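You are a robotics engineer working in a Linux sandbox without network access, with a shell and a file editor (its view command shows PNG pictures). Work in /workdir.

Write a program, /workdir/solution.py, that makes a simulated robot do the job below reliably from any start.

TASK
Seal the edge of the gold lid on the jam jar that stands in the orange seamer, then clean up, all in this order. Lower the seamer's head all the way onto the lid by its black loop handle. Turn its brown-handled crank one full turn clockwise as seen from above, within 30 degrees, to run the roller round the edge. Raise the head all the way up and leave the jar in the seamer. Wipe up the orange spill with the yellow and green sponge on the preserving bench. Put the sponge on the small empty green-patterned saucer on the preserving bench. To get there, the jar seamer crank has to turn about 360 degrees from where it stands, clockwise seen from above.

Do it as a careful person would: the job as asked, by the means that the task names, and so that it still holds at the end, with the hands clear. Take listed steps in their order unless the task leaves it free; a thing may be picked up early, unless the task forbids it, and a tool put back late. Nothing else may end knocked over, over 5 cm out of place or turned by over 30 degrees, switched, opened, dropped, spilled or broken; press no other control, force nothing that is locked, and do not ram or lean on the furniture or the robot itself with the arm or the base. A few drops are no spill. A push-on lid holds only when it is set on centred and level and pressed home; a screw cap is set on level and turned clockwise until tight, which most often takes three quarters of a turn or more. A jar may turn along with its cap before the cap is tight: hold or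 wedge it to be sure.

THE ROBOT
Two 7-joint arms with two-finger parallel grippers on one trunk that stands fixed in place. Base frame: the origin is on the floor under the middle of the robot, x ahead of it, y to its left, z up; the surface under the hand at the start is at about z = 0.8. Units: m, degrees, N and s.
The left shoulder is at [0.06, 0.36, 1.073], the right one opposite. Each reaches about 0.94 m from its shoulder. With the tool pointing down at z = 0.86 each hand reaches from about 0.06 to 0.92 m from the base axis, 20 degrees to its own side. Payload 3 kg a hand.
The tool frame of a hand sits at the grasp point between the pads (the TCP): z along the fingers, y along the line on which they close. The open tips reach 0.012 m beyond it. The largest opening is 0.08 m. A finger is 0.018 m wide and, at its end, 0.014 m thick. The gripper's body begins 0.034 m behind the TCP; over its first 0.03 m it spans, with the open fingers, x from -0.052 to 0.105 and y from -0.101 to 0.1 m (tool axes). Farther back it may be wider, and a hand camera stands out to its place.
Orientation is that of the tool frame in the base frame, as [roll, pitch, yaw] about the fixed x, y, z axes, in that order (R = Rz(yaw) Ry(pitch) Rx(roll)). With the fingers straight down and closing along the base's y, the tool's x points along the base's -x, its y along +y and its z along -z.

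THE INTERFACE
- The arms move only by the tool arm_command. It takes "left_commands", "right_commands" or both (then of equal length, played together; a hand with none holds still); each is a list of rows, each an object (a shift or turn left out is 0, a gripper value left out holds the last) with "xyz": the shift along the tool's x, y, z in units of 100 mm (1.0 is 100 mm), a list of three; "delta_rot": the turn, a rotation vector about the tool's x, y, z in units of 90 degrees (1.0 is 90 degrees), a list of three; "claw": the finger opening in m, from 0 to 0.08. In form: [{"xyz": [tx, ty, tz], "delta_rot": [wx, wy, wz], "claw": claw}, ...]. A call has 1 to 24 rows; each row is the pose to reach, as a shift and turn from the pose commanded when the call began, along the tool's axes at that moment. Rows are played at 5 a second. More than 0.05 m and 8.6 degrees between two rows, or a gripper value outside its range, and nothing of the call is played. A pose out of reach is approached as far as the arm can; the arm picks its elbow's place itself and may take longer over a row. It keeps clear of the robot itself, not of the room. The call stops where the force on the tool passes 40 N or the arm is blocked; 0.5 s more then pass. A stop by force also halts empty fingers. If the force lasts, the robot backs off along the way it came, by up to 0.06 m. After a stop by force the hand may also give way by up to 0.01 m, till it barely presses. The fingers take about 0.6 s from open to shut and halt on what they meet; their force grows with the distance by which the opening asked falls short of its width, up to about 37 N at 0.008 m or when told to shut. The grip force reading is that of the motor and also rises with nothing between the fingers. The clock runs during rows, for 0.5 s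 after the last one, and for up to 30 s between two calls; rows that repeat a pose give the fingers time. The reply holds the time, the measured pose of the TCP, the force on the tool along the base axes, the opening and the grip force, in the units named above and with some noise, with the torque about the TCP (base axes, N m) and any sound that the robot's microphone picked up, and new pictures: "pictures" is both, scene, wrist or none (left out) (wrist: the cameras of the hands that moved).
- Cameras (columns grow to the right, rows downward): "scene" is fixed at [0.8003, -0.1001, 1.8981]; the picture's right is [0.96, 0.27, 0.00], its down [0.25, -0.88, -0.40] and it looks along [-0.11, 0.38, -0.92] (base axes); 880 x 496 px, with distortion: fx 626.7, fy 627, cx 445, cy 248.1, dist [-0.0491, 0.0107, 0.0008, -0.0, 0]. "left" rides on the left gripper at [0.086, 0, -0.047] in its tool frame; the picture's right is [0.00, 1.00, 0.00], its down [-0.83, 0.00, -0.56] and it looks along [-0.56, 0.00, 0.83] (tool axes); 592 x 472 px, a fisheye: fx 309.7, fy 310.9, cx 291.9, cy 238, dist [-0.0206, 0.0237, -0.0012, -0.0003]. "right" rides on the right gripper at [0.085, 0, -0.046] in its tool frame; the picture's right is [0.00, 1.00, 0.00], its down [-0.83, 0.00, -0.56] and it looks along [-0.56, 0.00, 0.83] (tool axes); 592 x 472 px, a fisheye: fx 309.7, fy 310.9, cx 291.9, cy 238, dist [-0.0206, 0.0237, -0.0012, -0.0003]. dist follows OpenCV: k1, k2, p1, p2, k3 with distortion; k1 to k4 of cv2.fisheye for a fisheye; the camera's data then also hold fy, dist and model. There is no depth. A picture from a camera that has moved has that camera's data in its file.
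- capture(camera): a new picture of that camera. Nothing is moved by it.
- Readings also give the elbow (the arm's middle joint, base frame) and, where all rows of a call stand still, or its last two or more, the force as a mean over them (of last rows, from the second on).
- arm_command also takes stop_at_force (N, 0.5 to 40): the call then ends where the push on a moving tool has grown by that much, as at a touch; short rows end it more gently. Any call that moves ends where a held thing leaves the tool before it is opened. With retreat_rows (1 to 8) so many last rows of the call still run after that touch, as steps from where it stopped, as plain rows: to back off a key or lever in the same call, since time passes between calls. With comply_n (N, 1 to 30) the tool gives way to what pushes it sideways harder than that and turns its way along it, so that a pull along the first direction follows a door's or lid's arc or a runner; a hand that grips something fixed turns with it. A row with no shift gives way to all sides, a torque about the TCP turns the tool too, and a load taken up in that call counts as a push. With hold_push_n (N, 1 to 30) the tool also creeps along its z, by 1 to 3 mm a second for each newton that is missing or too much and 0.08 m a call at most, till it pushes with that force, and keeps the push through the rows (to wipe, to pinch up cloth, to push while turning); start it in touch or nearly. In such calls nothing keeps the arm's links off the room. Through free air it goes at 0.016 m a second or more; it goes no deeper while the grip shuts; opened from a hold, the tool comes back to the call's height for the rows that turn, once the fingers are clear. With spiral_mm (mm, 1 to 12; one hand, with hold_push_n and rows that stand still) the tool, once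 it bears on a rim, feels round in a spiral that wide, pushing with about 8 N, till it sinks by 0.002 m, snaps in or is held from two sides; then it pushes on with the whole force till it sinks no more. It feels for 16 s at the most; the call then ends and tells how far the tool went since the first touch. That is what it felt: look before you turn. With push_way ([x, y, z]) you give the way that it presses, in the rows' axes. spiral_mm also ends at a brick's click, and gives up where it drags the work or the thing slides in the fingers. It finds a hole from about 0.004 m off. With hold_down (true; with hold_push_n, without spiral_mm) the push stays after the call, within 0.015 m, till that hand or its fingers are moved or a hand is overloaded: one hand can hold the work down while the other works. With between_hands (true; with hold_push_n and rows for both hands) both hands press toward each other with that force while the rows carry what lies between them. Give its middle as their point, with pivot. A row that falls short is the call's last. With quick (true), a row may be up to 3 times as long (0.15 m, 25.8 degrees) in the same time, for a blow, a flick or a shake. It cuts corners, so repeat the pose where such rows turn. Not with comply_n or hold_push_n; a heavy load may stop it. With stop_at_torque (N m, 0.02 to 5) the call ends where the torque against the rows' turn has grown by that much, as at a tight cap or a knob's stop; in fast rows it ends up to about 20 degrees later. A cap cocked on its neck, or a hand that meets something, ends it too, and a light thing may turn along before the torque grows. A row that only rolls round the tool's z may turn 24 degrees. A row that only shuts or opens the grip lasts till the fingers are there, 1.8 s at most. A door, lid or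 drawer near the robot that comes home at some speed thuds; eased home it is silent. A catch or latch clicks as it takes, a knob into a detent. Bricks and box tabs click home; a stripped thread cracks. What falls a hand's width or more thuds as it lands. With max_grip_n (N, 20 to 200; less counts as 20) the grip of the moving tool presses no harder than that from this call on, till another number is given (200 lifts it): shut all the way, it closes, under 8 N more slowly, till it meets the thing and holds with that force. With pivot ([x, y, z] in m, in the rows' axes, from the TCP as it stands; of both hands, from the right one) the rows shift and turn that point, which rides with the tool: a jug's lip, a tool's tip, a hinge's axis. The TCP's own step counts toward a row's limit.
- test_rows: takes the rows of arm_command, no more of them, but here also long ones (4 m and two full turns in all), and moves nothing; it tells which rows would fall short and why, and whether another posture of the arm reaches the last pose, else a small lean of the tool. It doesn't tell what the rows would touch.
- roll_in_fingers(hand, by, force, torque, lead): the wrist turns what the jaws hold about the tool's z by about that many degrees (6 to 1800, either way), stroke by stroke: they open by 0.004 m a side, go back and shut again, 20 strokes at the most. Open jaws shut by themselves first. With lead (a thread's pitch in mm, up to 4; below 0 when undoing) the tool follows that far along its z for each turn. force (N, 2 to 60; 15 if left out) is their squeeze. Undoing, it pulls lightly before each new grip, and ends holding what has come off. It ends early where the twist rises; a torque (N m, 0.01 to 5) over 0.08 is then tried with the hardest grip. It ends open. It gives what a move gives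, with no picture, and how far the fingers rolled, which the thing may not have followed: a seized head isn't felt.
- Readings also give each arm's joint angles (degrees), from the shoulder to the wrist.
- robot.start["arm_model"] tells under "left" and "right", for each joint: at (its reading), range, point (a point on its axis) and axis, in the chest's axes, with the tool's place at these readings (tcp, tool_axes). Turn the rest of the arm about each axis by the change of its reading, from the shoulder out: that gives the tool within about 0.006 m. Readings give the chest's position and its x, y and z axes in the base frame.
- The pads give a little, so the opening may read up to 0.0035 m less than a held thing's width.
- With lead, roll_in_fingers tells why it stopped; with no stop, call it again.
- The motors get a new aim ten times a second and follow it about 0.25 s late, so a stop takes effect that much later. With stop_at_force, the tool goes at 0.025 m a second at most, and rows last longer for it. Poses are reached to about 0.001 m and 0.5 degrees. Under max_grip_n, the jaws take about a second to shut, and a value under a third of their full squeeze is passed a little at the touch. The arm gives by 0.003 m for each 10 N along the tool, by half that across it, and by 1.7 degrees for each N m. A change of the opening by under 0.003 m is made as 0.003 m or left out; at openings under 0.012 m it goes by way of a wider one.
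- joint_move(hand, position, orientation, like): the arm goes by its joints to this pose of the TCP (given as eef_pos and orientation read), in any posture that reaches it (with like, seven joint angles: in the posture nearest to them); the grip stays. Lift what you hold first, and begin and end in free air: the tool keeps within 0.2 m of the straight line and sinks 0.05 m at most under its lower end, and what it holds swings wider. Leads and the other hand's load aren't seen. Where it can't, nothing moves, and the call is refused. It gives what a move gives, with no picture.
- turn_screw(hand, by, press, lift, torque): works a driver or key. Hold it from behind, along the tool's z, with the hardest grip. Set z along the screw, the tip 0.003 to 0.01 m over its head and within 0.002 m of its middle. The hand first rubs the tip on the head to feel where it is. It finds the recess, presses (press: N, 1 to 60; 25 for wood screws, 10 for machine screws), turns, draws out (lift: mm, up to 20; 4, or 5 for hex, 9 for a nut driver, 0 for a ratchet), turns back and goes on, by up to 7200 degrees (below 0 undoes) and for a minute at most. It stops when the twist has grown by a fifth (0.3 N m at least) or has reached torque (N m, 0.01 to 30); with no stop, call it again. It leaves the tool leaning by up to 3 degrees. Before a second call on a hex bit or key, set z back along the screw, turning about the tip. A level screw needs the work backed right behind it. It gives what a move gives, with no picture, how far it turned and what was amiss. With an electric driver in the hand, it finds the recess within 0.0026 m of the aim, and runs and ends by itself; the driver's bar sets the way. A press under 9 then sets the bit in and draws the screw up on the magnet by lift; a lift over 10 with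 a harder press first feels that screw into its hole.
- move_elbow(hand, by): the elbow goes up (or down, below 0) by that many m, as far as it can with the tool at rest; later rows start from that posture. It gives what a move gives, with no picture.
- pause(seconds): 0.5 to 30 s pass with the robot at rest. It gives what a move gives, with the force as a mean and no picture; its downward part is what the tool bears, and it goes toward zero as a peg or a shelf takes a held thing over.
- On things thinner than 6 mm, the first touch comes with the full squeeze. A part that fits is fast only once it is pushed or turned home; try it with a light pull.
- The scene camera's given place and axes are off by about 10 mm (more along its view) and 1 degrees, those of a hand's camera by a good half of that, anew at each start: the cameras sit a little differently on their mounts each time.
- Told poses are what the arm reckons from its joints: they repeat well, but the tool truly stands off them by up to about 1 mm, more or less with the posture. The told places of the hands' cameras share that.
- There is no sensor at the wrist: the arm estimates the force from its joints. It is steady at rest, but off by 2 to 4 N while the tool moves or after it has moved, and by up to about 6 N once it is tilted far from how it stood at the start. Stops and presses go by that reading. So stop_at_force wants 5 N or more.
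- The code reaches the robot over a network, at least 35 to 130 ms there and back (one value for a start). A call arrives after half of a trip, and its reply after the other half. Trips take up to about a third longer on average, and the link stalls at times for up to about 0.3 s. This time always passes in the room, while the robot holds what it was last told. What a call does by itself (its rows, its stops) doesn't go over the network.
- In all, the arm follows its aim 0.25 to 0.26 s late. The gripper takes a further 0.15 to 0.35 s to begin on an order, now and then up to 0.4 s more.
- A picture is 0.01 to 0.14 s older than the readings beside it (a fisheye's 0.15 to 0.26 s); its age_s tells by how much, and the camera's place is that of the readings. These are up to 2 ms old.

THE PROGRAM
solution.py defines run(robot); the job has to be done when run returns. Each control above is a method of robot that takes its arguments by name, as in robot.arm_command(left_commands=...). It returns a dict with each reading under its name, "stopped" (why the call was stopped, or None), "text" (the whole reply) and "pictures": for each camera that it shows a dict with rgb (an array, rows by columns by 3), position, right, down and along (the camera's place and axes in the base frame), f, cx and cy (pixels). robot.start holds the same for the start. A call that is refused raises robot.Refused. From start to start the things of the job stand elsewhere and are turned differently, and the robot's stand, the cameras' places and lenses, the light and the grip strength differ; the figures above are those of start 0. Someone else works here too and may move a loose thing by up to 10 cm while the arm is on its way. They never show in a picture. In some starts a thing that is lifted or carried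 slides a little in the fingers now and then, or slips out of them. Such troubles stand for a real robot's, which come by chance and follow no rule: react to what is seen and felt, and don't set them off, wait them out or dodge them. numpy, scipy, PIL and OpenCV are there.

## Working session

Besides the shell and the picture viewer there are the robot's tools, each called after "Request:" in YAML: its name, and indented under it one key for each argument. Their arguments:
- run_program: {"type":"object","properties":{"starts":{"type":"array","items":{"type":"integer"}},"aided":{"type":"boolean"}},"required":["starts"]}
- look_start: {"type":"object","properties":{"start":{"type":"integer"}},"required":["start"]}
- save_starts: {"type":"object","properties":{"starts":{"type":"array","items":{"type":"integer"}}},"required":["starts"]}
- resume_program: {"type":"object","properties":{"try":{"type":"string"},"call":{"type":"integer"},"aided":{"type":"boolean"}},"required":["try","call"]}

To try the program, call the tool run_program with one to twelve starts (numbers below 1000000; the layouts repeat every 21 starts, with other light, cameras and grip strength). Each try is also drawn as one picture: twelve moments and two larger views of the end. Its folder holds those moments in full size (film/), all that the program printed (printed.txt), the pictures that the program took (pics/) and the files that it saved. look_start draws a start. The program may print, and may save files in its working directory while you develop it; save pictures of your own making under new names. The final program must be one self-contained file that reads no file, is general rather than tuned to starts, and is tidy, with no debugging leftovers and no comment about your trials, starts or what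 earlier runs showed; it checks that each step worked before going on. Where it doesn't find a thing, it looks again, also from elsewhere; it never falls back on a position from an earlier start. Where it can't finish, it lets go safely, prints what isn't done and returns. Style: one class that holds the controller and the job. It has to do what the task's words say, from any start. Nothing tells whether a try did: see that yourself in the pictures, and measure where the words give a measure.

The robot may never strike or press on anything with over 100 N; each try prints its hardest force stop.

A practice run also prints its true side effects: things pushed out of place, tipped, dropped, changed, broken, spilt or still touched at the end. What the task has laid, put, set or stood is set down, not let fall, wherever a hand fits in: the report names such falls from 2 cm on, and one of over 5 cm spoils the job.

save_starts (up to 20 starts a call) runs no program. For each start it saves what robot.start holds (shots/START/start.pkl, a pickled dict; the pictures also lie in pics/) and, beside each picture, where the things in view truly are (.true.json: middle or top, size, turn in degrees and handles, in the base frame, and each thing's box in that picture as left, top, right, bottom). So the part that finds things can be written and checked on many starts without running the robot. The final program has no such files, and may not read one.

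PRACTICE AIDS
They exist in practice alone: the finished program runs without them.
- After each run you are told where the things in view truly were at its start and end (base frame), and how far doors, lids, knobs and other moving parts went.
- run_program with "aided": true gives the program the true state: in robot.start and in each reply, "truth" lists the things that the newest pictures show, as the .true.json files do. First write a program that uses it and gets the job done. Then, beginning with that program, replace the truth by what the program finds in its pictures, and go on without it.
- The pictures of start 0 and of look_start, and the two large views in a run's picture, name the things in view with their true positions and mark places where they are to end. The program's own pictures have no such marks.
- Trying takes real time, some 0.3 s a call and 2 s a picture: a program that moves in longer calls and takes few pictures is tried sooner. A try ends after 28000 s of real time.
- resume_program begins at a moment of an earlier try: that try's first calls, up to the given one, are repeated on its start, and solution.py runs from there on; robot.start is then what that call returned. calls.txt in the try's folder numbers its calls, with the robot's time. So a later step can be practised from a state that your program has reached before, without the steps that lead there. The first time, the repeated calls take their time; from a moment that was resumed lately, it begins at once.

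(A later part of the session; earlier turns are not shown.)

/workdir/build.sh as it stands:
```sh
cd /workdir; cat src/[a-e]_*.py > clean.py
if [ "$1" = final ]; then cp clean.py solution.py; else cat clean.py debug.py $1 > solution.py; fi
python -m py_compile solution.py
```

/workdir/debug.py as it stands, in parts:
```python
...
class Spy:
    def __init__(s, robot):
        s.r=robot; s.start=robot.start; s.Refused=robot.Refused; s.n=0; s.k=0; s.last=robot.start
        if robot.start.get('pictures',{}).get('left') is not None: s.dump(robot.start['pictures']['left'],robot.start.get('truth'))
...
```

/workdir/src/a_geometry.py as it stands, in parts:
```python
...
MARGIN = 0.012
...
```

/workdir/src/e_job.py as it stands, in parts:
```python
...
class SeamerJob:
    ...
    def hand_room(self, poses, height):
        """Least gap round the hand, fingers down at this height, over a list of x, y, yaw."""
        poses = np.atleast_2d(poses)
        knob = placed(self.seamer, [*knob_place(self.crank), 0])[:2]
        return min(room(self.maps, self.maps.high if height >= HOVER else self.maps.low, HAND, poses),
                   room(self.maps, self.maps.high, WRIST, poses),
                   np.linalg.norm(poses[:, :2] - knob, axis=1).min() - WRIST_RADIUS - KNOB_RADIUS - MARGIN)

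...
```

```bash
cd /workdir && cat src/e_job.py
```

```text
# ---------------------------------------------------------------- room for the hand

def rectangle(x0, x1, y0, y1):
    along = [np.linspace(a, b, int(np.ceil((b - a) / 0.008)) + 1) for a, b in ((x0, x1), (y0, y1))]
    return np.array(list(product(*along)))


WRIST_RADIUS = 0.055
HAND = np.vstack([rectangle(-0.032, 0.032, -0.102, 0.102), rectangle(-0.052, 0.105, -0.03, 0.03)])
WRIST = WRIST_RADIUS * heading(np.arange(0, 360, 10.0)).T


def room(maps, layer, shape, poses):
    """Least distance from a flat shape, laid at each x, y, yaw, to what the map's layer holds."""
    poses = np.atleast_2d(poses)
    along, across = heading(poses[:, 2]).T[:, None], heading(poses[:, 2] + 90).T[:, None]
    points = poses[:, None, :2] + shape[:, :1] * along + shape[:, 1:] * across
    return ndimage.map_coordinates(layer, np.moveaxis(points - maps.origin, 2, 0) / MAP_CELL, order=1, mode="nearest").min()


def footprint(size):
    return rectangle(-size[0] / 2, size[0] / 2, -size[1] / 2, size[1] / 2)


def headings_at(xy, yaw):
    """The equivalents of this yaw that the last wrist joint allows with the fingers pointing down at xy."""
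    return [yaw + k for k in (-720, -360, 0, 360, 720) if -18 <= yaw + k - bearing(xy - SHOULDER) <= 285]


# ---------------------------------------------------------------- the job

class SeamerJob:
    """Does the whole job with the left arm and its camera; the right arm only makes room."""

    def __init__(self, robot):
        self.robot = robot
        self.reply = robot.start
        self.position, self.axes = self.measured()  # the commanded pose
        self.yaw = None  # unwrapped heading of the camera while the fingers point down
        self.mount, self.wood = np.zeros(6), None
        self.seamer = self.head = self.crank = None
        self.sponge = self.saucer = self.spill = self.soiled = self.maps = None
        self.carrying = False

    def run(self):
        steps = [("find the seamer", self.find_seamer), ("lower the head", self.lower_head),
                 ("turn the crank", self.turn_crank), ("raise the head", self.raise_head),
                 ("wipe up the spill and put the sponge on the saucer", self.clean_up)]
        for done, (_, step) in enumerate(steps):
            try:
                step()
            except (RuntimeError, self.robot.Refused) as trouble:
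                self.let_go()
                print(f"Stopped: {trouble}. Not done: {'; '.join(name for name, _ in steps[done:])}.")
                return
        print("The lid is sealed, the spill is wiped up and the sponge lies on the saucer.")

    def let_go(self):
        """Set down what the hand carries, open it and draw it back."""
        try:
            if self.carrying and self.holds_sponge():
                self.feel(at_height(self.position[:2], BENCH + 0.015), 5)
            self.grip(min(self.opening() + 0.045, 0.08))
            self.feel(self.position - 0.1 * self.axes[:, 2], 20)
        except self.robot.Refused as refusal:
            print(f"The hand could not be drawn back: {refusal}")

    # ------------------------------------------------------------ moving and looking

    def measured(self, hand="left"):
        axes = Rotation.from_euler("xyz", self.reply[f"{hand}_orientation"], degrees=True).as_matrix()
        return np.array(self.reply[f"{hand}_eef_pos"], float), axes

    def opening(self):
        return self.reply["left_width"]

    @staticmethod
    def line(start, end, step):
        """Poses from start to end, short enough to be rows."""
        shift, twist = end[0] - start[0], Rotation.from_matrix(start[1].T @ end[1]).as_rotvec()
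        count = int(max(1, np.ceil(np.linalg.norm(shift) / step), np.ceil(np.degrees(np.linalg.norm(twist)) / 5.5)))
        return [(start[0] + shift * k, start[1] @ turn(twist * k)) for k in np.arange(1, count + 1) / count]

    @staticmethod
    def rows(start, poses, opening=None):
        position, axes = start
        claw = {} if opening is None else {"claw": float(opening)}
        return [{"xyz": (axes.T @ (to_position - position) * 10).tolist(),
                 "delta_rot": (Rotation.from_matrix(axes.T @ to_axes).as_rotvec(degrees=True) / 90).tolist(), **claw}
                for to_position, to_axes in poses]

    def play(self, poses, opening=None, **options):
        """Take the hand through the poses; False if it was stopped on the way."""
        for first in range(0, len(poses), 24):
            part = poses[first:first + 24]
            self.reply = self.robot.arm_command(left_commands=self.rows((self.position, self.axes), part, opening), **options)
            if self.reply["stopped"]:
                self.position, axes = self.measured()
                if "stop_at_force" not in options:
                    self.axes = axes
                return False
            self.position, self.axes = part[-1]
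        return True

    def move(self, position, axes=None, opening=None, step=0.03):
        """Go straight through free air to a pose, and take up any drift of the commanded pose."""
        goal = (np.asarray(position, float), self.axes if axes is None else axes)
        for _ in range(2):
            if not self.play(self.line((self.position, self.axes), goal, step) + [goal], opening):
                if self.carrying and not self.holds_sponge():
                    return
                raise RuntimeError("the arm was stopped on its way")
            now = self.measured()
            if np.linalg.norm(now[0] - goal[0]) < 0.002 and Rotation.from_matrix(now[1].T @ goal[1]).magnitude() < 0.015:
                return
            self.position, self.axes = now

    def feel(self, position, force):
        """Go slowly to a position; False if the hand met something first."""
        return self.play(self.line((self.position, self.axes), (np.asarray(position, float), self.axes), 0.01),
                         stop_at_force=force)

    def grip(self, opening, force=None):
        self.play([(self.position, self.axes)] * 3, opening, **({} if force is None else {"max_grip_n": force}))
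        return self.opening()

    def view_of(self, picture):
        return make_view(picture, *self.measured(), self.opening(), self.mount, self.wood)

    def look(self):
        self.reply = self.robot.pause(seconds=0.5)
        return self.view_of(self.robot.capture(camera="left")["pictures"]["left"])

    def pose_at_seamer(self, place, yaw, pitch=90, roll=0):
        return placed(self.seamer, place), aim(self.seamer[2] + yaw, pitch, roll)

    def look_from(self, place, yaw, pitch=90, roll=0):
        self.move(*self.pose_at_seamer(place, yaw, pitch, roll))
        return self.look()

    # ------------------------------------------------------------ the seamer

    def park_right_arm(self):
        start = self.measured("right")
        poses = self.line(start, (np.array([0.40, -0.33, 1.30]), start[1]), 0.03)
        self.reply = self.robot.arm_command(right_commands=self.rows(start, poses[:24]))
        if self.reply["stopped"]:
            raise RuntimeError("the right arm could not make room")

    def find_seamer(self):
        first = self.view_of(self.robot.start["pictures"]["left"])
        self.park_right_arm()
        self.seamer = spot_seamer(first)
        for y, yaw in ((0.3, 150), (0.05, 180), (0.55, 180)):
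            if self.seamer is None:
                self.move([0.52, y, BENCH + 0.42], aim(yaw))
                first = self.look()
                self.seamer = spot_seamer(first)
        if self.seamer is None:
            raise RuntimeError("the seamer is nowhere to be seen")
        self.wood = first.wood

        views = [first, self.look_from([-0.27, -0.03, 0.25], 160), self.look_from([-0.28, 0.06, 0.30], 90),
                 self.look_from([-0.28, -0.02, 0.32], 5, 60), self.look_from_front()]
        self.mount, agreeing = calibrate(views, placed(self.seamer, [-0.15, 0.03, 0])[:2])
        self.seamer, contrast = fit_plate(views, self.seamer)
        if agreeing < 60 or contrast < 0.15:
            raise RuntimeError("the pictures of the seamer do not agree")
        self.see_head(views[-1])
        self.crank = self.see_crank(views[-1])

    def look_from_front(self):
        return self.look_from([-0.2, 0.05, 0.37], -4, 35)

    def see_head(self, view):
        self.head, clarity = fit_head([view], self.seamer)
        if clarity < 0.2:
            self.head, clarity = fit_head([self.look_from([-0.17, 0.14, 0.35], -10, 35, -80)], self.seamer)
        if clarity < 0.2:
            raise RuntimeError("the loop handle cannot be seen")

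    def see_crank(self, view):
        """The crank's angle from the front view and from a second one beside it."""
        views = [view, self.look_from([-0.2, -0.04, 0.35], 8, 38)]
        angle, clarity = fit_knob(views, self.seamer, self.head)
        if clarity < 0.3:
            raise RuntimeError("the crank's handle cannot be seen")
        return angle

    def face_loop(self):
        """Stand off the loop's front corner, one finger over the other, and see how high it is."""
        corner, axes = self.pose_at_seamer([0.025, 0.071, self.head], -35, 25, -90)
        self.move(corner - 0.1 * axes[:, 2], axes)
        self.see_head(self.look())

    def slide_head(self, push, height):
        """Take the loop, drive it to an end of its travel with push, let go and see that it stays there."""
        self.move(*self.pose_at_seamer([-0.17, 0.14, 0.35], -10, 35, -80), opening=0.045)
        self.face_loop()
        for _ in range(3):
            corner, axes = self.pose_at_seamer([0.025, 0.071, self.head], -35, 25, -90)
            self.move(corner - 0.035 * axes[:, 2], axes, step=0.02)
            at_end = self.feel(corner, 10) and 0.011 < self.grip(0.0, 30) < 0.027 and push()
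            self.head = self.measured()[0][2] - BENCH
            self.grip(0.045)
            self.move(self.measured()[0] - 0.06 * axes[:, 2], axes, step=0.015)
            felt = self.head
            self.face_loop()
            if at_end and abs(self.head - felt) < 0.004 and abs(self.head - height) < 0.008:
                self.move(*self.pose_at_seamer([-0.19, 0.15, 0.35], -10, 38, -80))
                return
        raise RuntimeError("the head does not go to the end of its travel")

    def push_head_down(self):
        return not self.feel(at_height(self.position[:2], BENCH + HEAD_LOW - 0.025), 15)

    def pull_head_up(self):
        """Lift against the slide's friction, the last bit in small steps until the head rises no more."""
        near_top = at_height(self.position[:2], max(self.position[2] + 0.01, BENCH + HEAD_HIGH))
        if not self.play(self.line((self.position, self.axes), (near_top, self.axes), 0.005)):
            return False
        for _ in range(14):
            before = self.measured()[0][2]
            if not self.play([(self.position + 0.002 * UP, self.axes)] * 2):
                return False
            height = self.measured()[0][2]
            if height - before < 0.0006 and height > BENCH + HEAD_HIGH - 0.005:
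                return self.play([(at_height(self.position[:2], height + 0.004), self.axes)] * 2)
        return False

    def lower_head(self):
        self.slide_head(self.push_head_down, HEAD_LOW)

    def raise_head(self):
        self.slide_head(self.pull_head_up, HEAD_HIGH)

    def knob_pose(self, angle, swing, stroke):
        """The hand on the knob, flatter in strokes on the far side, where the column is close."""
        position = placed(self.seamer, [*knob_place(angle), self.head + KNOB_SPAN[1] - 0.024])
        return position, aim(bearing(self.seamer[:2] - SHOULDER) + 4 + swing, 36 + 10 * np.cos(np.radians(stroke)))

    def wind(self, angle, goal):
        """Walk the knob from angle to goal in short strokes, with a new grip for each; returns the angle felt."""
        position, axes = self.knob_pose(angle, 0, angle)
        self.move(position - 0.07 * axes[:, 2], axes, opening=0.05)
        reached = self.feel(position, 10)
        for _ in range(40):
            if not reached or abs(goal - angle) < 4:
                break
            stroke = np.clip(goal - angle + 2 * np.sign(goal - angle), -22, 22)
            middle = angle + stroke / 2
            self.move(*self.knob_pose(angle, stroke / 2, middle), step=0.005)
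            if not 0.017 < self.grip(0.0, 25) < 0.027:
                break
            poses = [self.knob_pose(angle + stroke * k, stroke * (0.5 - k), middle) for k in np.linspace(0, 1, 8)[1:]]
            reached = self.play(poses) and self.opening() > 0.017
            felt = 180 - bearing(self.measured()[0][:2] - self.seamer[:2]) + self.seamer[2]
            angle += wrap(felt - angle)
            self.grip(0.05)
        self.grip(0.05)
        self.move(self.measured()[0] - 0.07 * self.axes[:, 2], step=0.015)
        return angle

    def turn_crank(self):
        goal = self.crank + 360
        for _ in range(5):
            felt = self.wind(self.crank, goal)
            view = self.look_from_front()
            self.see_head(view)
            self.crank = felt + wrap(self.see_crank(view) - felt)
            if self.head > HEAD_LOW + 0.008:
                self.lower_head()
            if abs(self.crank - goal) < 10:
                return
        raise RuntimeError("the crank does not come round")

    # ------------------------------------------------------------ the hand over the bench

    def hand_room(self, poses, height):
        """Least gap round the hand, fingers down at this height, over a list of x, y, yaw."""
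        poses = np.atleast_2d(poses)
        knob = placed(self.seamer, [*knob_place(self.crank), 0])[:2]
        return min(room(self.maps, self.maps.high if height >= HOVER else self.maps.low, HAND, poses),
                   room(self.maps, self.maps.high, WRIST, poses),
                   np.linalg.norm(poses[:, :2] - knob, axis=1).min() - WRIST_RADIUS - KNOB_RADIUS - MARGIN)

    def sweep(self, xy, height, yaw, opening=None):
        """Go straight to a place with the fingers down, turning the long way round if the wrist needs it."""
        start, end = np.r_[self.position, self.yaw], np.r_[xy, height, yaw]
        for pose in np.linspace(start, end, int(abs(yaw - self.yaw) // 120) + 2)[1:]:
            self.move(pose[:3], aim(pose[3]), opening)
        self.yaw = yaw

    def glide(self, xy, height, yaw, opening=None):
        """Go to a place by the lowest and shortest way that leaves room, turning the hand where it fits."""
        start, end = np.r_[self.position[:2], self.yaw], np.r_[xy, yaw]
        turning_places = placed(self.seamer, at_height(grid([-0.27, -0.03], 0.05, 0.05).reshape(-1, 2), 0.0))[:, :2]
        ways = [[start, end]] + [[start, np.r_[place, self.yaw], np.r_[place, yaw], end] for place in sorted(
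            [start[:2], end[:2], *turning_places], key=lambda p: np.linalg.norm(p - start[:2]) + np.linalg.norm(p - xy))]
        options = []
        for level, way in product((height, max(height, HOVER)), ways):
            gap = min(self.hand_room(np.linspace(a, b, 40), level) for a, b in zip(way, way[1:]))
            options.append((min(gap, 2 * MARGIN, self.hand_room(start, level) - 0.002,
                                self.hand_room(end, level) - 0.002) >= min(gap, 2 * MARGIN) - 1, gap, level, way))
        tightest = min(2 * MARGIN, self.hand_room([start, end], height)) - 0.003
        _, gap, level, way = max(options, key=lambda option: min(option[1], tightest))
        if gap <= 0:
            raise RuntimeError("there is no free way for the hand")
        if abs(self.position[2] - level) > 0.004:
            self.sweep(start[:2], level, self.yaw)
        for corner in way[1:]:
            self.sweep(corner[:2], level, corner[2], opening)
        if level != height:
            self.sweep(xy, height, yaw)

    def face_bench(self):
        """Turn the fingers down and bring the elbow back over the hand."""
        self.yaw = self.seamer[2] + 90
        self.move(*self.pose_at_seamer([-0.28, 0.16, 0.32], 90), opening=0.08)
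        side = bearing(self.position[:2] - SHOULDER)
        self.reply = self.robot.joint_move(
            hand="left", position=self.position.tolist(), like=[-side, 0, 0, 115, 0, 65, self.yaw - 180 - side],
            orientation=Rotation.from_matrix(self.axes).as_euler("xyz", degrees=True).tolist())

    def survey(self):
        """Find the sponge, the saucer, what there is of the spill and what stands about."""
        if self.position[2] < HOVER + 0.05:
            self.glide(placed(self.seamer, [-0.27, -0.03, 0])[:2], HOVER, self.seamer[2] + 135, opening=0.08)
        middle = placed(self.seamer, [-0.2, 0.05, 0])[:2]
        stands = [(-0.27, 0.12, 0.32, 90), (-0.26, -0.04, 0.27, 135), (-0.32, 0.04, 0.36, 190),
                  (-0.26, 0.26, 0.36, 100), (-0.3, -0.12, 0.36, 230)]
        views, sponges, saucers = [], [], []
        for x, y, height, yaw in stands:
            self.sweep(placed(self.seamer, [x, y, 0])[:2], BENCH + height, self.seamer[2] + yaw)
            views.append(self.look())
            sponges += filter(None, [find_sponge(views[-1], middle, 0.45)])
            saucers += [centre for centre in [find_saucer(views[-1], middle, 0.45)] if centre is not None]
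            if len(views) >= 3 and sponges and saucers and self.see_spill(views, middle):
                self.sponge = max(sponges, key=lambda sponge: sponge.fit)
                self.saucer = np.median(saucers, axis=0)
                self.maps = map_bench(views, self.seamer, self.saucer)
                return
        missing = "sponge" if not sponges else "saucer" if not saucers else "spill"
        raise RuntimeError(f"the {missing} is nowhere to be seen")

    def see_spill(self, views, middle):
        """Note where orange film lies; False if the spill has never been seen."""
        if self.soiled is None:
            away = [patch for patch in find_spill(views, middle, 0.45) if len(patch) > 150
                    and min(cv2.minAreaRect(patch.astype(np.float32))[1]) > 0.025]
            if not away:
                return False
            self.soiled = away[0]
        centre = self.soiled.mean(axis=0)
        reach = np.linalg.norm(self.soiled - centre, axis=1).max() + 0.02
        left = [patch for patch in find_spill(views, centre, 0.15) if np.linalg.norm(patch.mean(axis=0) - centre) < reach]
        self.spill = np.vstack(left) if left else None
        return True

    # ------------------------------------------------------------ the sponge

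    def best_grasp(self, pose):
        """The x, y, yaw at which to take a sponge lying at this pose across its width, and the room there."""
        options = []
        for flip, askew, off_centre in product((0, 180), (0, -10, 10), (0, -0.01, 0.01)):
            xy = pose[:2] + off_centre * heading(pose[2])
            for yaw in headings_at(xy, pose[2] + flip + askew):
                gap = self.hand_room([*xy, yaw], BENCH)
                cost = abs(askew) / 2000 + abs(off_centre) / 2 + abs(yaw - 150) / 100000
                options.append((min(gap, 2 * MARGIN) - cost, np.r_[xy, yaw], gap))
        return max(options, key=lambda option: option[0])[1:]

    def best_nudge(self):
        """Start, end and yaw of a push with the shut fingers that brings the sponge to where the hand fits, or None."""
        pose, size = self.sponge.pose, self.sponge.size
        shape, options = footprint(size), []
        at_rest = room(self.maps, self.maps.slide, shape, pose)
        for side, distance in product(range(4), np.arange(0.03, 0.131, 0.01)):
            way = heading(pose[2] + 90 * side)
            goal = pose + np.r_[distance * way, 0]
            if room(self.maps, self.maps.slide, shape, np.linspace(pose, goal, 12)[4:]) < min(at_rest, 0.004):
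                continue
            if room(self.maps, self.maps.slide, shape, goal) < 0.002:
                continue
            afterwards = self.best_grasp(goal)[1]
            touch = pose[:2] - (size[side % 2] / 2 + 0.019) * way
            start, end = touch - 0.012 * way, touch + distance * way
            for askew in (-90, 90, -65, 65, -115, 115):
                for yaw in headings_at(touch, pose[2] + 90 * side + askew):
                    gap = min(self.hand_room(np.linspace([*start, yaw], [*end, yaw], 12), BENCH), afterwards - 0.006)
                    cost = distance / 20 + abs(abs(askew) - 90) / 6000 + 0.006 * (side % 2)
                    options.append((min(gap, 1.5 * MARGIN) - cost, gap, start, end, yaw))
        options = [option for option in options if option[1] > 0.004]
        return max(options, key=lambda option: option[0])[2:] if options else None

    def sponge_stayed(self):
        """Look at the sponge from close by and take its pose from there; False if it is not where it was."""
        before = self.sponge
        self.sponge = find_sponge(self.look(), before.pose[:2], 0.2)
        return (self.sponge is not None and self.sponge.fit > 0.7
                and np.linalg.norm(self.sponge.pose[:2] - before.pose[:2]) < 0.008
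                and abs(wrap(self.sponge.pose[2] - before.pose[2], 180)) < 6)

    def nudge_sponge(self, start, end, yaw):
        self.glide(start, HOVER, yaw, opening=0.0)
        if not self.sponge_stayed():
            return
        if self.feel(at_height(start, BENCH + 0.019), 6):
            self.feel(at_height(end, BENCH + 0.019), 8)
            self.sponge.pose[:2] += (np.linalg.norm(end - start) - 0.012) * unit(end - start)
            self.move(self.position - np.r_[0.006 * unit(end - start), 0])
        self.sweep(self.position[:2], HOVER, yaw)

    def holds_sponge(self):
        return 0.006 < self.opening() < 0.066

    def pick_sponge(self):
        """Take the sponge, first pushing it clear if the hand does not fit beside it; False if it must be sought anew."""
        for _ in range(6):
            if self.sponge is None:
                return False
            grasp, gap = self.best_grasp(self.sponge.pose)
            nudge = self.best_nudge() if gap < MARGIN else None
            if nudge:
                self.nudge_sponge(*nudge)
                continue
            if gap <= 0.002:
                raise RuntimeError("the hand does not fit round the sponge")
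            self.glide(grasp[:2], HOVER, grasp[2], opening=0.08)
            if not self.sponge_stayed():
                continue
            on_saucer = np.linalg.norm(self.sponge.pose[:2] - self.saucer) < SAUCER_RADIUS
            height = BENCH + self.sponge.size[2] - FINGER_DEPTH + 0.007 * on_saucer
            seen = self.sponge.pose
            grasp[:2] += seen[:2] - grasp[:2] - heading(seen[2]) * np.clip(heading(seen[2]) @ (seen[:2] - grasp[:2]), -0.01, 0.01)
            self.sweep(grasp[:2], HOVER, grasp[2])
            if self.feel(at_height(grasp[:2], height + 0.055), 6) and self.sponge_stayed():
                self.feel(at_height(grasp[:2], height), 6)
                if self.measured()[0][2] < height + 0.006:
                    self.grip(0.0, 20)
                    self.carrying = self.holds_sponge()
            if self.carrying:
                self.grip_height = self.measured()[0][2] - 0.007 * on_saucer
                self.sweep(grasp[:2], self.grip_height + CARRY, grasp[2])
                return self.holds_sponge()
            self.grip(0.08)
            self.sweep(self.position[:2], HOVER, grasp[2])
        return False

    def plan_wipe(self):
        """Yaw and zigzag of the sponge's middle that cover the spill and keep off the saucer and the seamer."""
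        shape, centre, options = footprint(self.sponge.size), self.spill.mean(axis=0), []
        for yaw in np.arange(0, 270, 15) + bearing(centre - SHOULDER):
            along, across = heading(yaw), heading(yaw + 90)
            u, v = (self.spill - centre) @ along, (self.spill - centre) @ across
            spare = max((np.ptp(u) + 0.03 - SPONGE[0]) / 2, 0.005)
            lanes = (u.min() + u.max()) / 2 + np.linspace(-spare, spare, 2 + int(spare / 0.03))
            ends = []
            for edge, way in ((v.min(), -1), (v.max(), 1)):
                for beyond in np.arange(0.02, -0.021, -0.005):
                    poses = [[*(centre + lane * along + (edge + way * beyond) * across), yaw] for lane in lanes]
                    gap = min(room(self.maps, self.maps.slide, shape, poses), self.hand_room(poses, BENCH) - MARGIN)
                    if gap > 0.005:
                        break
                ends.append((edge + way * beyond, beyond + 2 * min(gap - 0.005, 0)))
            (first, one), (last, other) = ends
            path = [centre + lane * along + end * across for lane in lanes for end in (first, last, first)]
            options.append((min(one, other) + (one + other) / 4 - spare / 2 - abs(yaw - self.yaw) / 20000, yaw, path))
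        return max(options, key=lambda option: option[0])[1:]

    def wipe(self):
        """Rub the sponge over the spill until a look shows none of it; False if the sponge is lost."""
        for _ in range(3):
            yaw, path = self.plan_wipe()
            self.glide(path[0], self.grip_height + CARRY, yaw)
            if not self.holds_sponge() or self.feel(at_height(path[0], BENCH + 0.013), 6):
                return False
            for corner in path[1:]:
                goal = (at_height(corner, self.position[2]), self.axes)
                going = self.play(self.line((self.position, self.axes), goal, 0.01), hold_push_n=6)
                self.position = at_height(self.position[:2], self.measured()[0][2])
                if not going:
                    break
            self.sweep(self.position[:2], self.grip_height + CARRY, yaw)
            if not self.holds_sponge():
                return False
            centre = self.soiled.mean(axis=0)
            self.glide(centre - 0.05 * heading(yaw), self.grip_height + 0.075, yaw)
            self.see_spill([self.look()], centre)
            if not self.holds_sponge() or self.spill is None:
                break
        return self.holds_sponge()

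    def put_on_saucer(self):
        """Set the sponge down in the saucer's middle, seen afresh from above it."""
        for _ in range(3):
            yaws = np.arange(0, 270, 15) + bearing(self.saucer - SHOULDER)
            yaw = max(yaws, key=lambda y: min(self.hand_room([*self.saucer, y], BENCH), 0.04) - abs(y - 135) / 20000)
            self.glide(self.saucer, self.grip_height + CARRY + 0.005, yaw)
            self.sweep(self.saucer, self.grip_height + 0.07, yaw)
            if not self.holds_sponge():
                return
            view = self.look()
            seen = find_saucer(view, self.saucer, 0.14)
            if seen is None:
                self.sweep(self.saucer, HOVER + 0.04, yaw)
                seen = find_saucer(self.look(), self.saucer, 0.2)
            if seen is None:
                raise RuntimeError("the saucer is nowhere to be seen")
            moved, self.saucer = np.linalg.norm(seen - self.saucer), seen
            if moved < 0.01:
                break
        self.sweep(self.saucer, self.grip_height + CARRY, yaw)
        self.feel(at_height(self.saucer, BENCH + 0.018), 5)

    def release_sponge(self):
        if self.holds_sponge():
            self.feel(at_height(self.position[:2], BENCH + 0.018), 4)
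        self.carrying = False
        self.grip(0.075)
        self.sweep(self.position[:2], max(HOVER, self.position[2]), self.yaw)

    def clean_up(self):
        self.face_bench()
        for _ in range(8):
            self.survey()
            if self.spill is None and np.linalg.norm(self.sponge.pose[:2] - self.saucer) < 0.018:
                return
            if self.pick_sponge() and (self.spill is None or self.wipe()):
                self.put_on_saucer()
            if self.carrying:
                self.release_sponge()
        raise RuntimeError("some spill is left" if self.spill is not None else "the sponge is not on the saucer")


def run(robot):
    SeamerJob(robot).run()
```

```bash
cd /workdir && python - <<'EOF'
p='src/e_job.py'
s=open(p).read()
s=s.replace("""            options.append((min(gap, 2 * MARGIN, self.hand_room(start, level) - 0.002,
                                self.hand_room(end, level) - 0.002) >= min(gap, 2 * MARGIN) - 1, gap, level, way))
""","""            options.append((gap, level, way))
""")
s=s.replace("_, gap, level, way = max(options, key=lambda option: min(option[1], tightest))","gap, level, way = max(options, key=lambda option: min(option[0], tightest))")
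s=s.replace("        self.carrying = False\n\n    def run","        self.carrying, self.grip_height = False, None\n\n    def run")
open(p,'w').write(s)
EOF
sh build.sh
```

```text
(no output)
```

Request:
run_program:
  starts: [2]
  aided: true

```text
start 2: the program crashed; ended at 0 s after 0 calls; force stops 0; side effects: spare sponge was laid on the spill, not wiped over it; picture: runs/012_start2/film.png
truly, at the start (base frame, m): jar seamer head middle [0.94, 0.297, 1.027], slid to 0.04 (shut 0.0, open 0.106); jar seamer crank middle [0.847, 0.283, 1.099], turned to 0.0 degrees (shut 0.0, open 360.0); sponge middle [0.569, 0.329, 0.816]; saucer middle [0.623, 0.063, 0.809], turned -173.0 degrees; fruit dryer dial middle [0.721, -0.35, 1.078], turned to 0.0 degrees (shut 0.0, open 180.0)
truly, at the end (base frame, m): jar seamer head middle [0.94, 0.297, 1.027], slid to 0.04 (shut 0.0, open 0.106); jar seamer crank middle [0.847, 0.283, 1.099], turned to 0.0 degrees (shut 0.0, open 360.0); sponge middle [0.569, 0.329, 0.816]; saucer middle [0.623, 0.063, 0.809], turned -173.0 degrees; fruit dryer dial middle [0.721, -0.35, 1.078], turned to 0.0 degrees (shut 0.0, open 180.0)
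truly, parts that move: jar seamer head slides from 0 (shut) to 106 (open) mm: 40 at the start, 40 to 40 on the way, 40 at the end; jar seamer crank turns from 0 (shut) to 360 (open) degrees: 0 at the start, 0 to 0 on the way, 0 at the end; fruit dryer dial turns from 0 (shut) to 180 (open) degrees: 0 at the start, 0 to 0 on the way, 0 at the end
Traceback (most recent call last):
  File "solution.py", line 1024, in run
    s=Spy(robot); s.job=SeamerJob(s); s.job.run()
  File "solution.py", line 996, in __init__
    if robot.start.get('pictures',{}).get('left') is not None: s.dump(robot.start['pictures']['left'],robot.start.get('truth'))
                                                               ~~~~~~^^^^^^^^^^^^^^^^^^^^^^^^^^^^^^^^^^^^^^^^^^^^^^^^^^^^^^^^^^
  File "solution.py", line 999, in dump
    pickle.dump({'pic':pic,'truth':truth,'mount':None if job is None else job.mount,'wood':None if job is None else job.wood,'seamer':None if job is None else job.seamer,'read':{k:v for k,v in s.last.items() if k not in('pictures','truth')}},open('w%02d.pkl'%s.k,'wb')); s.k+=1
                                                                          ^^^^^^^^^
AttributeError: 'function' object has no attribute 'mount'
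```

```bash
cd /workdir && sed -i 's/s.r=robot; s.start=robot.start;/s.job=None; s.r=robot; s.start=robot.start;/' debug.py && sh build.sh
```

```text
(no output)
```

Request:
run_program:
  starts: [2]
  aided: true

```text
start 2: the program ran to its end; ended at 365 s after 199 calls; force stops 0; side effects: none; picture: runs/013_start2/film.png
truly, at the start (base frame, m): jar seamer head middle [0.94, 0.297, 1.027], slid to 0.04 (shut 0.0, open 0.106); jar seamer crank middle [0.847, 0.283, 1.099], turned to 0.0 degrees (shut 0.0, open 360.0); sponge middle [0.569, 0.329, 0.816]; saucer middle [0.623, 0.063, 0.809], turned -173.0 degrees; fruit dryer dial middle [0.721, -0.35, 1.078], turned to 0.0 degrees (shut 0.0, open 180.0)
truly, at the end (base frame, m): jar seamer head middle [0.94, 0.297, 1.067], slid to 0.0 (shut 0.0, open 0.106); jar seamer crank middle [0.847, 0.281, 1.139], turned to 358.7 degrees (shut 0.0, open 360.0); sponge middle [0.63, 0.059, 0.823]; saucer middle [0.623, 0.063, 0.809], turned -173.0 degrees; open apricot jam jar middle [0.63, 0.44, 0.853], turned -90.0 degrees; fruit dryer dial middle [0.721, -0.35, 1.078], turned to 0.0 degrees (shut 0.0, open 180.0); canning lid middle [0.91, 0.29, 0.93], turned 0.0 degrees; open apricot jam jar middle [0.91, 0.29, 0.873], turned 0.0 degrees
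truly, parts that move: jar seamer head slides from 0 (shut) to 106 (open) mm: 40 at the start, -0 to 104.2 on the way, 0 at the end; jar seamer crank turns from 0 (shut) to 360 (open) degrees: 0 at the start, 0 to 358.7 on the way, 358.7 at the end; fruit dryer dial turns from 0 (shut) to 180 (open) degrees: 0 at the start, 0 to 0 on the way, 0 at the end; tomato press crank turns from 0 (shut) to 360 (open) degrees: -0 at the start, -0 to -0 on the way, -0 at the end; fruit dryer door turns from 0 (shut) to 115 (open) degrees: 0 at the start, 0 to 0 on the way, 0 at the end; fruit dryer top tray slides from 0 (shut) to 190 (open) mm: 0 at the start, 0 to 0 on the way, 0 at the end
F [-0.4, -0.3, 0.7] w 0.0245 q [12, 32, 16, 108, -12, 42, -7] [0.0, 358.7] 
181 move<sweep<put_on_saucer t 337.3 p [0.6224, 0.0641, 0.8924] F [-0.5, -2.4, 0.2] w 0.0245 q [12, 29, 17, 108, -11, 45, -8] [0.0, 358.7] 
183 PIC w18 look<put_on_saucer
   = find_saucer ([0.623 , 0.0637])
184 move<sweep<put_on_saucer t 340.0 p [0.6234, 0.0635, 0.8576] F [-1.3, -0.8, 2.4] w 0.0245 q [13, 32, 16, 108, -13, 42, -7] [0.0, 358.7] 
185 feel<put_on_saucer t 342.3 p [0.6246, 0.0636, 0.8257] F [-0.8, -1.7, 3.5] w 0.0245 q [14, 36, 15, 107, -14, 39, -6] [0.0, 358.7] ['stopped in row 4 (left hand): the force on the tool changed by as much as was asked; the commanded pose now li']
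186 feel<release_sponge t 343.5 p [0.6242, 0.0637, 0.8246] F [-1.4, -1.7, 2.7] w 0.0245 q [14, 36, 15, 107, -14, 38, -6] [0.0, 358.7] ['stopped in row 1 (left hand): the force on the tool changed by as much as was asked; the commanded pose now li']
187 grip<release_sponge t 345.5 p [0.6237, 0.0637, 0.8234] F [-1.3, -2.4, 0.5] w 0.0748 q [14, 36, 15, 107, -14, 38, -6] [0.0, 358.7] 
188 move<sweep<release_sponge t 347.3 p [0.6239, 0.0636, 0.9594] F [-0.3, -1.8, -0.3] w 0.0748 q [11, 23, 18, 106, -9, 52, -9] [0.0, 358.7] 
189 move<sweep<glide<survey t 349.7 p [0.6373, 0.2619, 0.9587] F [-0.2, -3.1, 1.1] w 0.0799 q [-3, 14, 13, 118, -4, 48, -33] [0.0, 358.7] 
190 move<sweep<survey t 352.4 p [0.6364, 0.4121, 1.1181] F [-1.6, -2.9, 1.2] w 0.0799 q [-15, 4, 10, 107, 0, 69, -94] [0.0, 358.7] 
191 move<sweep<survey t 353.4 p [0.6381, 0.4109, 1.1201] F [-0.8, -1.2, 0.5] w 0.0799 q [-15, 4, 10, 106, 0, 70, -95] [0.0, 358.7] 
193 PIC w19 look<survey
   = find_sponge namespace(pose=([ 0.626 , 0.0468, 135.5909]), size=([0.09 , 0.06 , 0.032]), fit=(0.9109153206069506))
   = find_saucer None
194 move<sweep<survey t 358.4 p [0.6481, 0.251, 1.0691] F [-0.2, -1.6, 1.4] w 0.0799 q [-4, 9, 15, 107, -3, 64, -33] [0.0, 358.7] 
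196 PIC w20 look<survey
   = find_sponge namespace(pose=([ 0.6281, 0.0531, 136.7457]), size=([0.09 , 0.06 , 0.032]), fit=(0.9397266412726866))
   = find_saucer ([0.6206, 0.0647])
197 move<sweep<survey t 363.7 p [0.5881, 0.3313, 1.1604] F [-1.3, -2.0, 0.0] w 0.0799 q [-7, -6, 10, 112, 1, 74, 12] [0.0, 358.7] 
199 PIC w21 look<survey
   = find_sponge namespace(pose=([ 0.6306, 0.0541, 137.5534]), size=([0.09 , 0.06 , 0.032]), fit=(0.9549849949983328))
   = find_saucer ([0.6205, 0.064 ])
   = find_spill [(0.7, [0.821, 0.219])]
The lid is sealed, the spill is wiped up and the sponge lies on the saucer.
```

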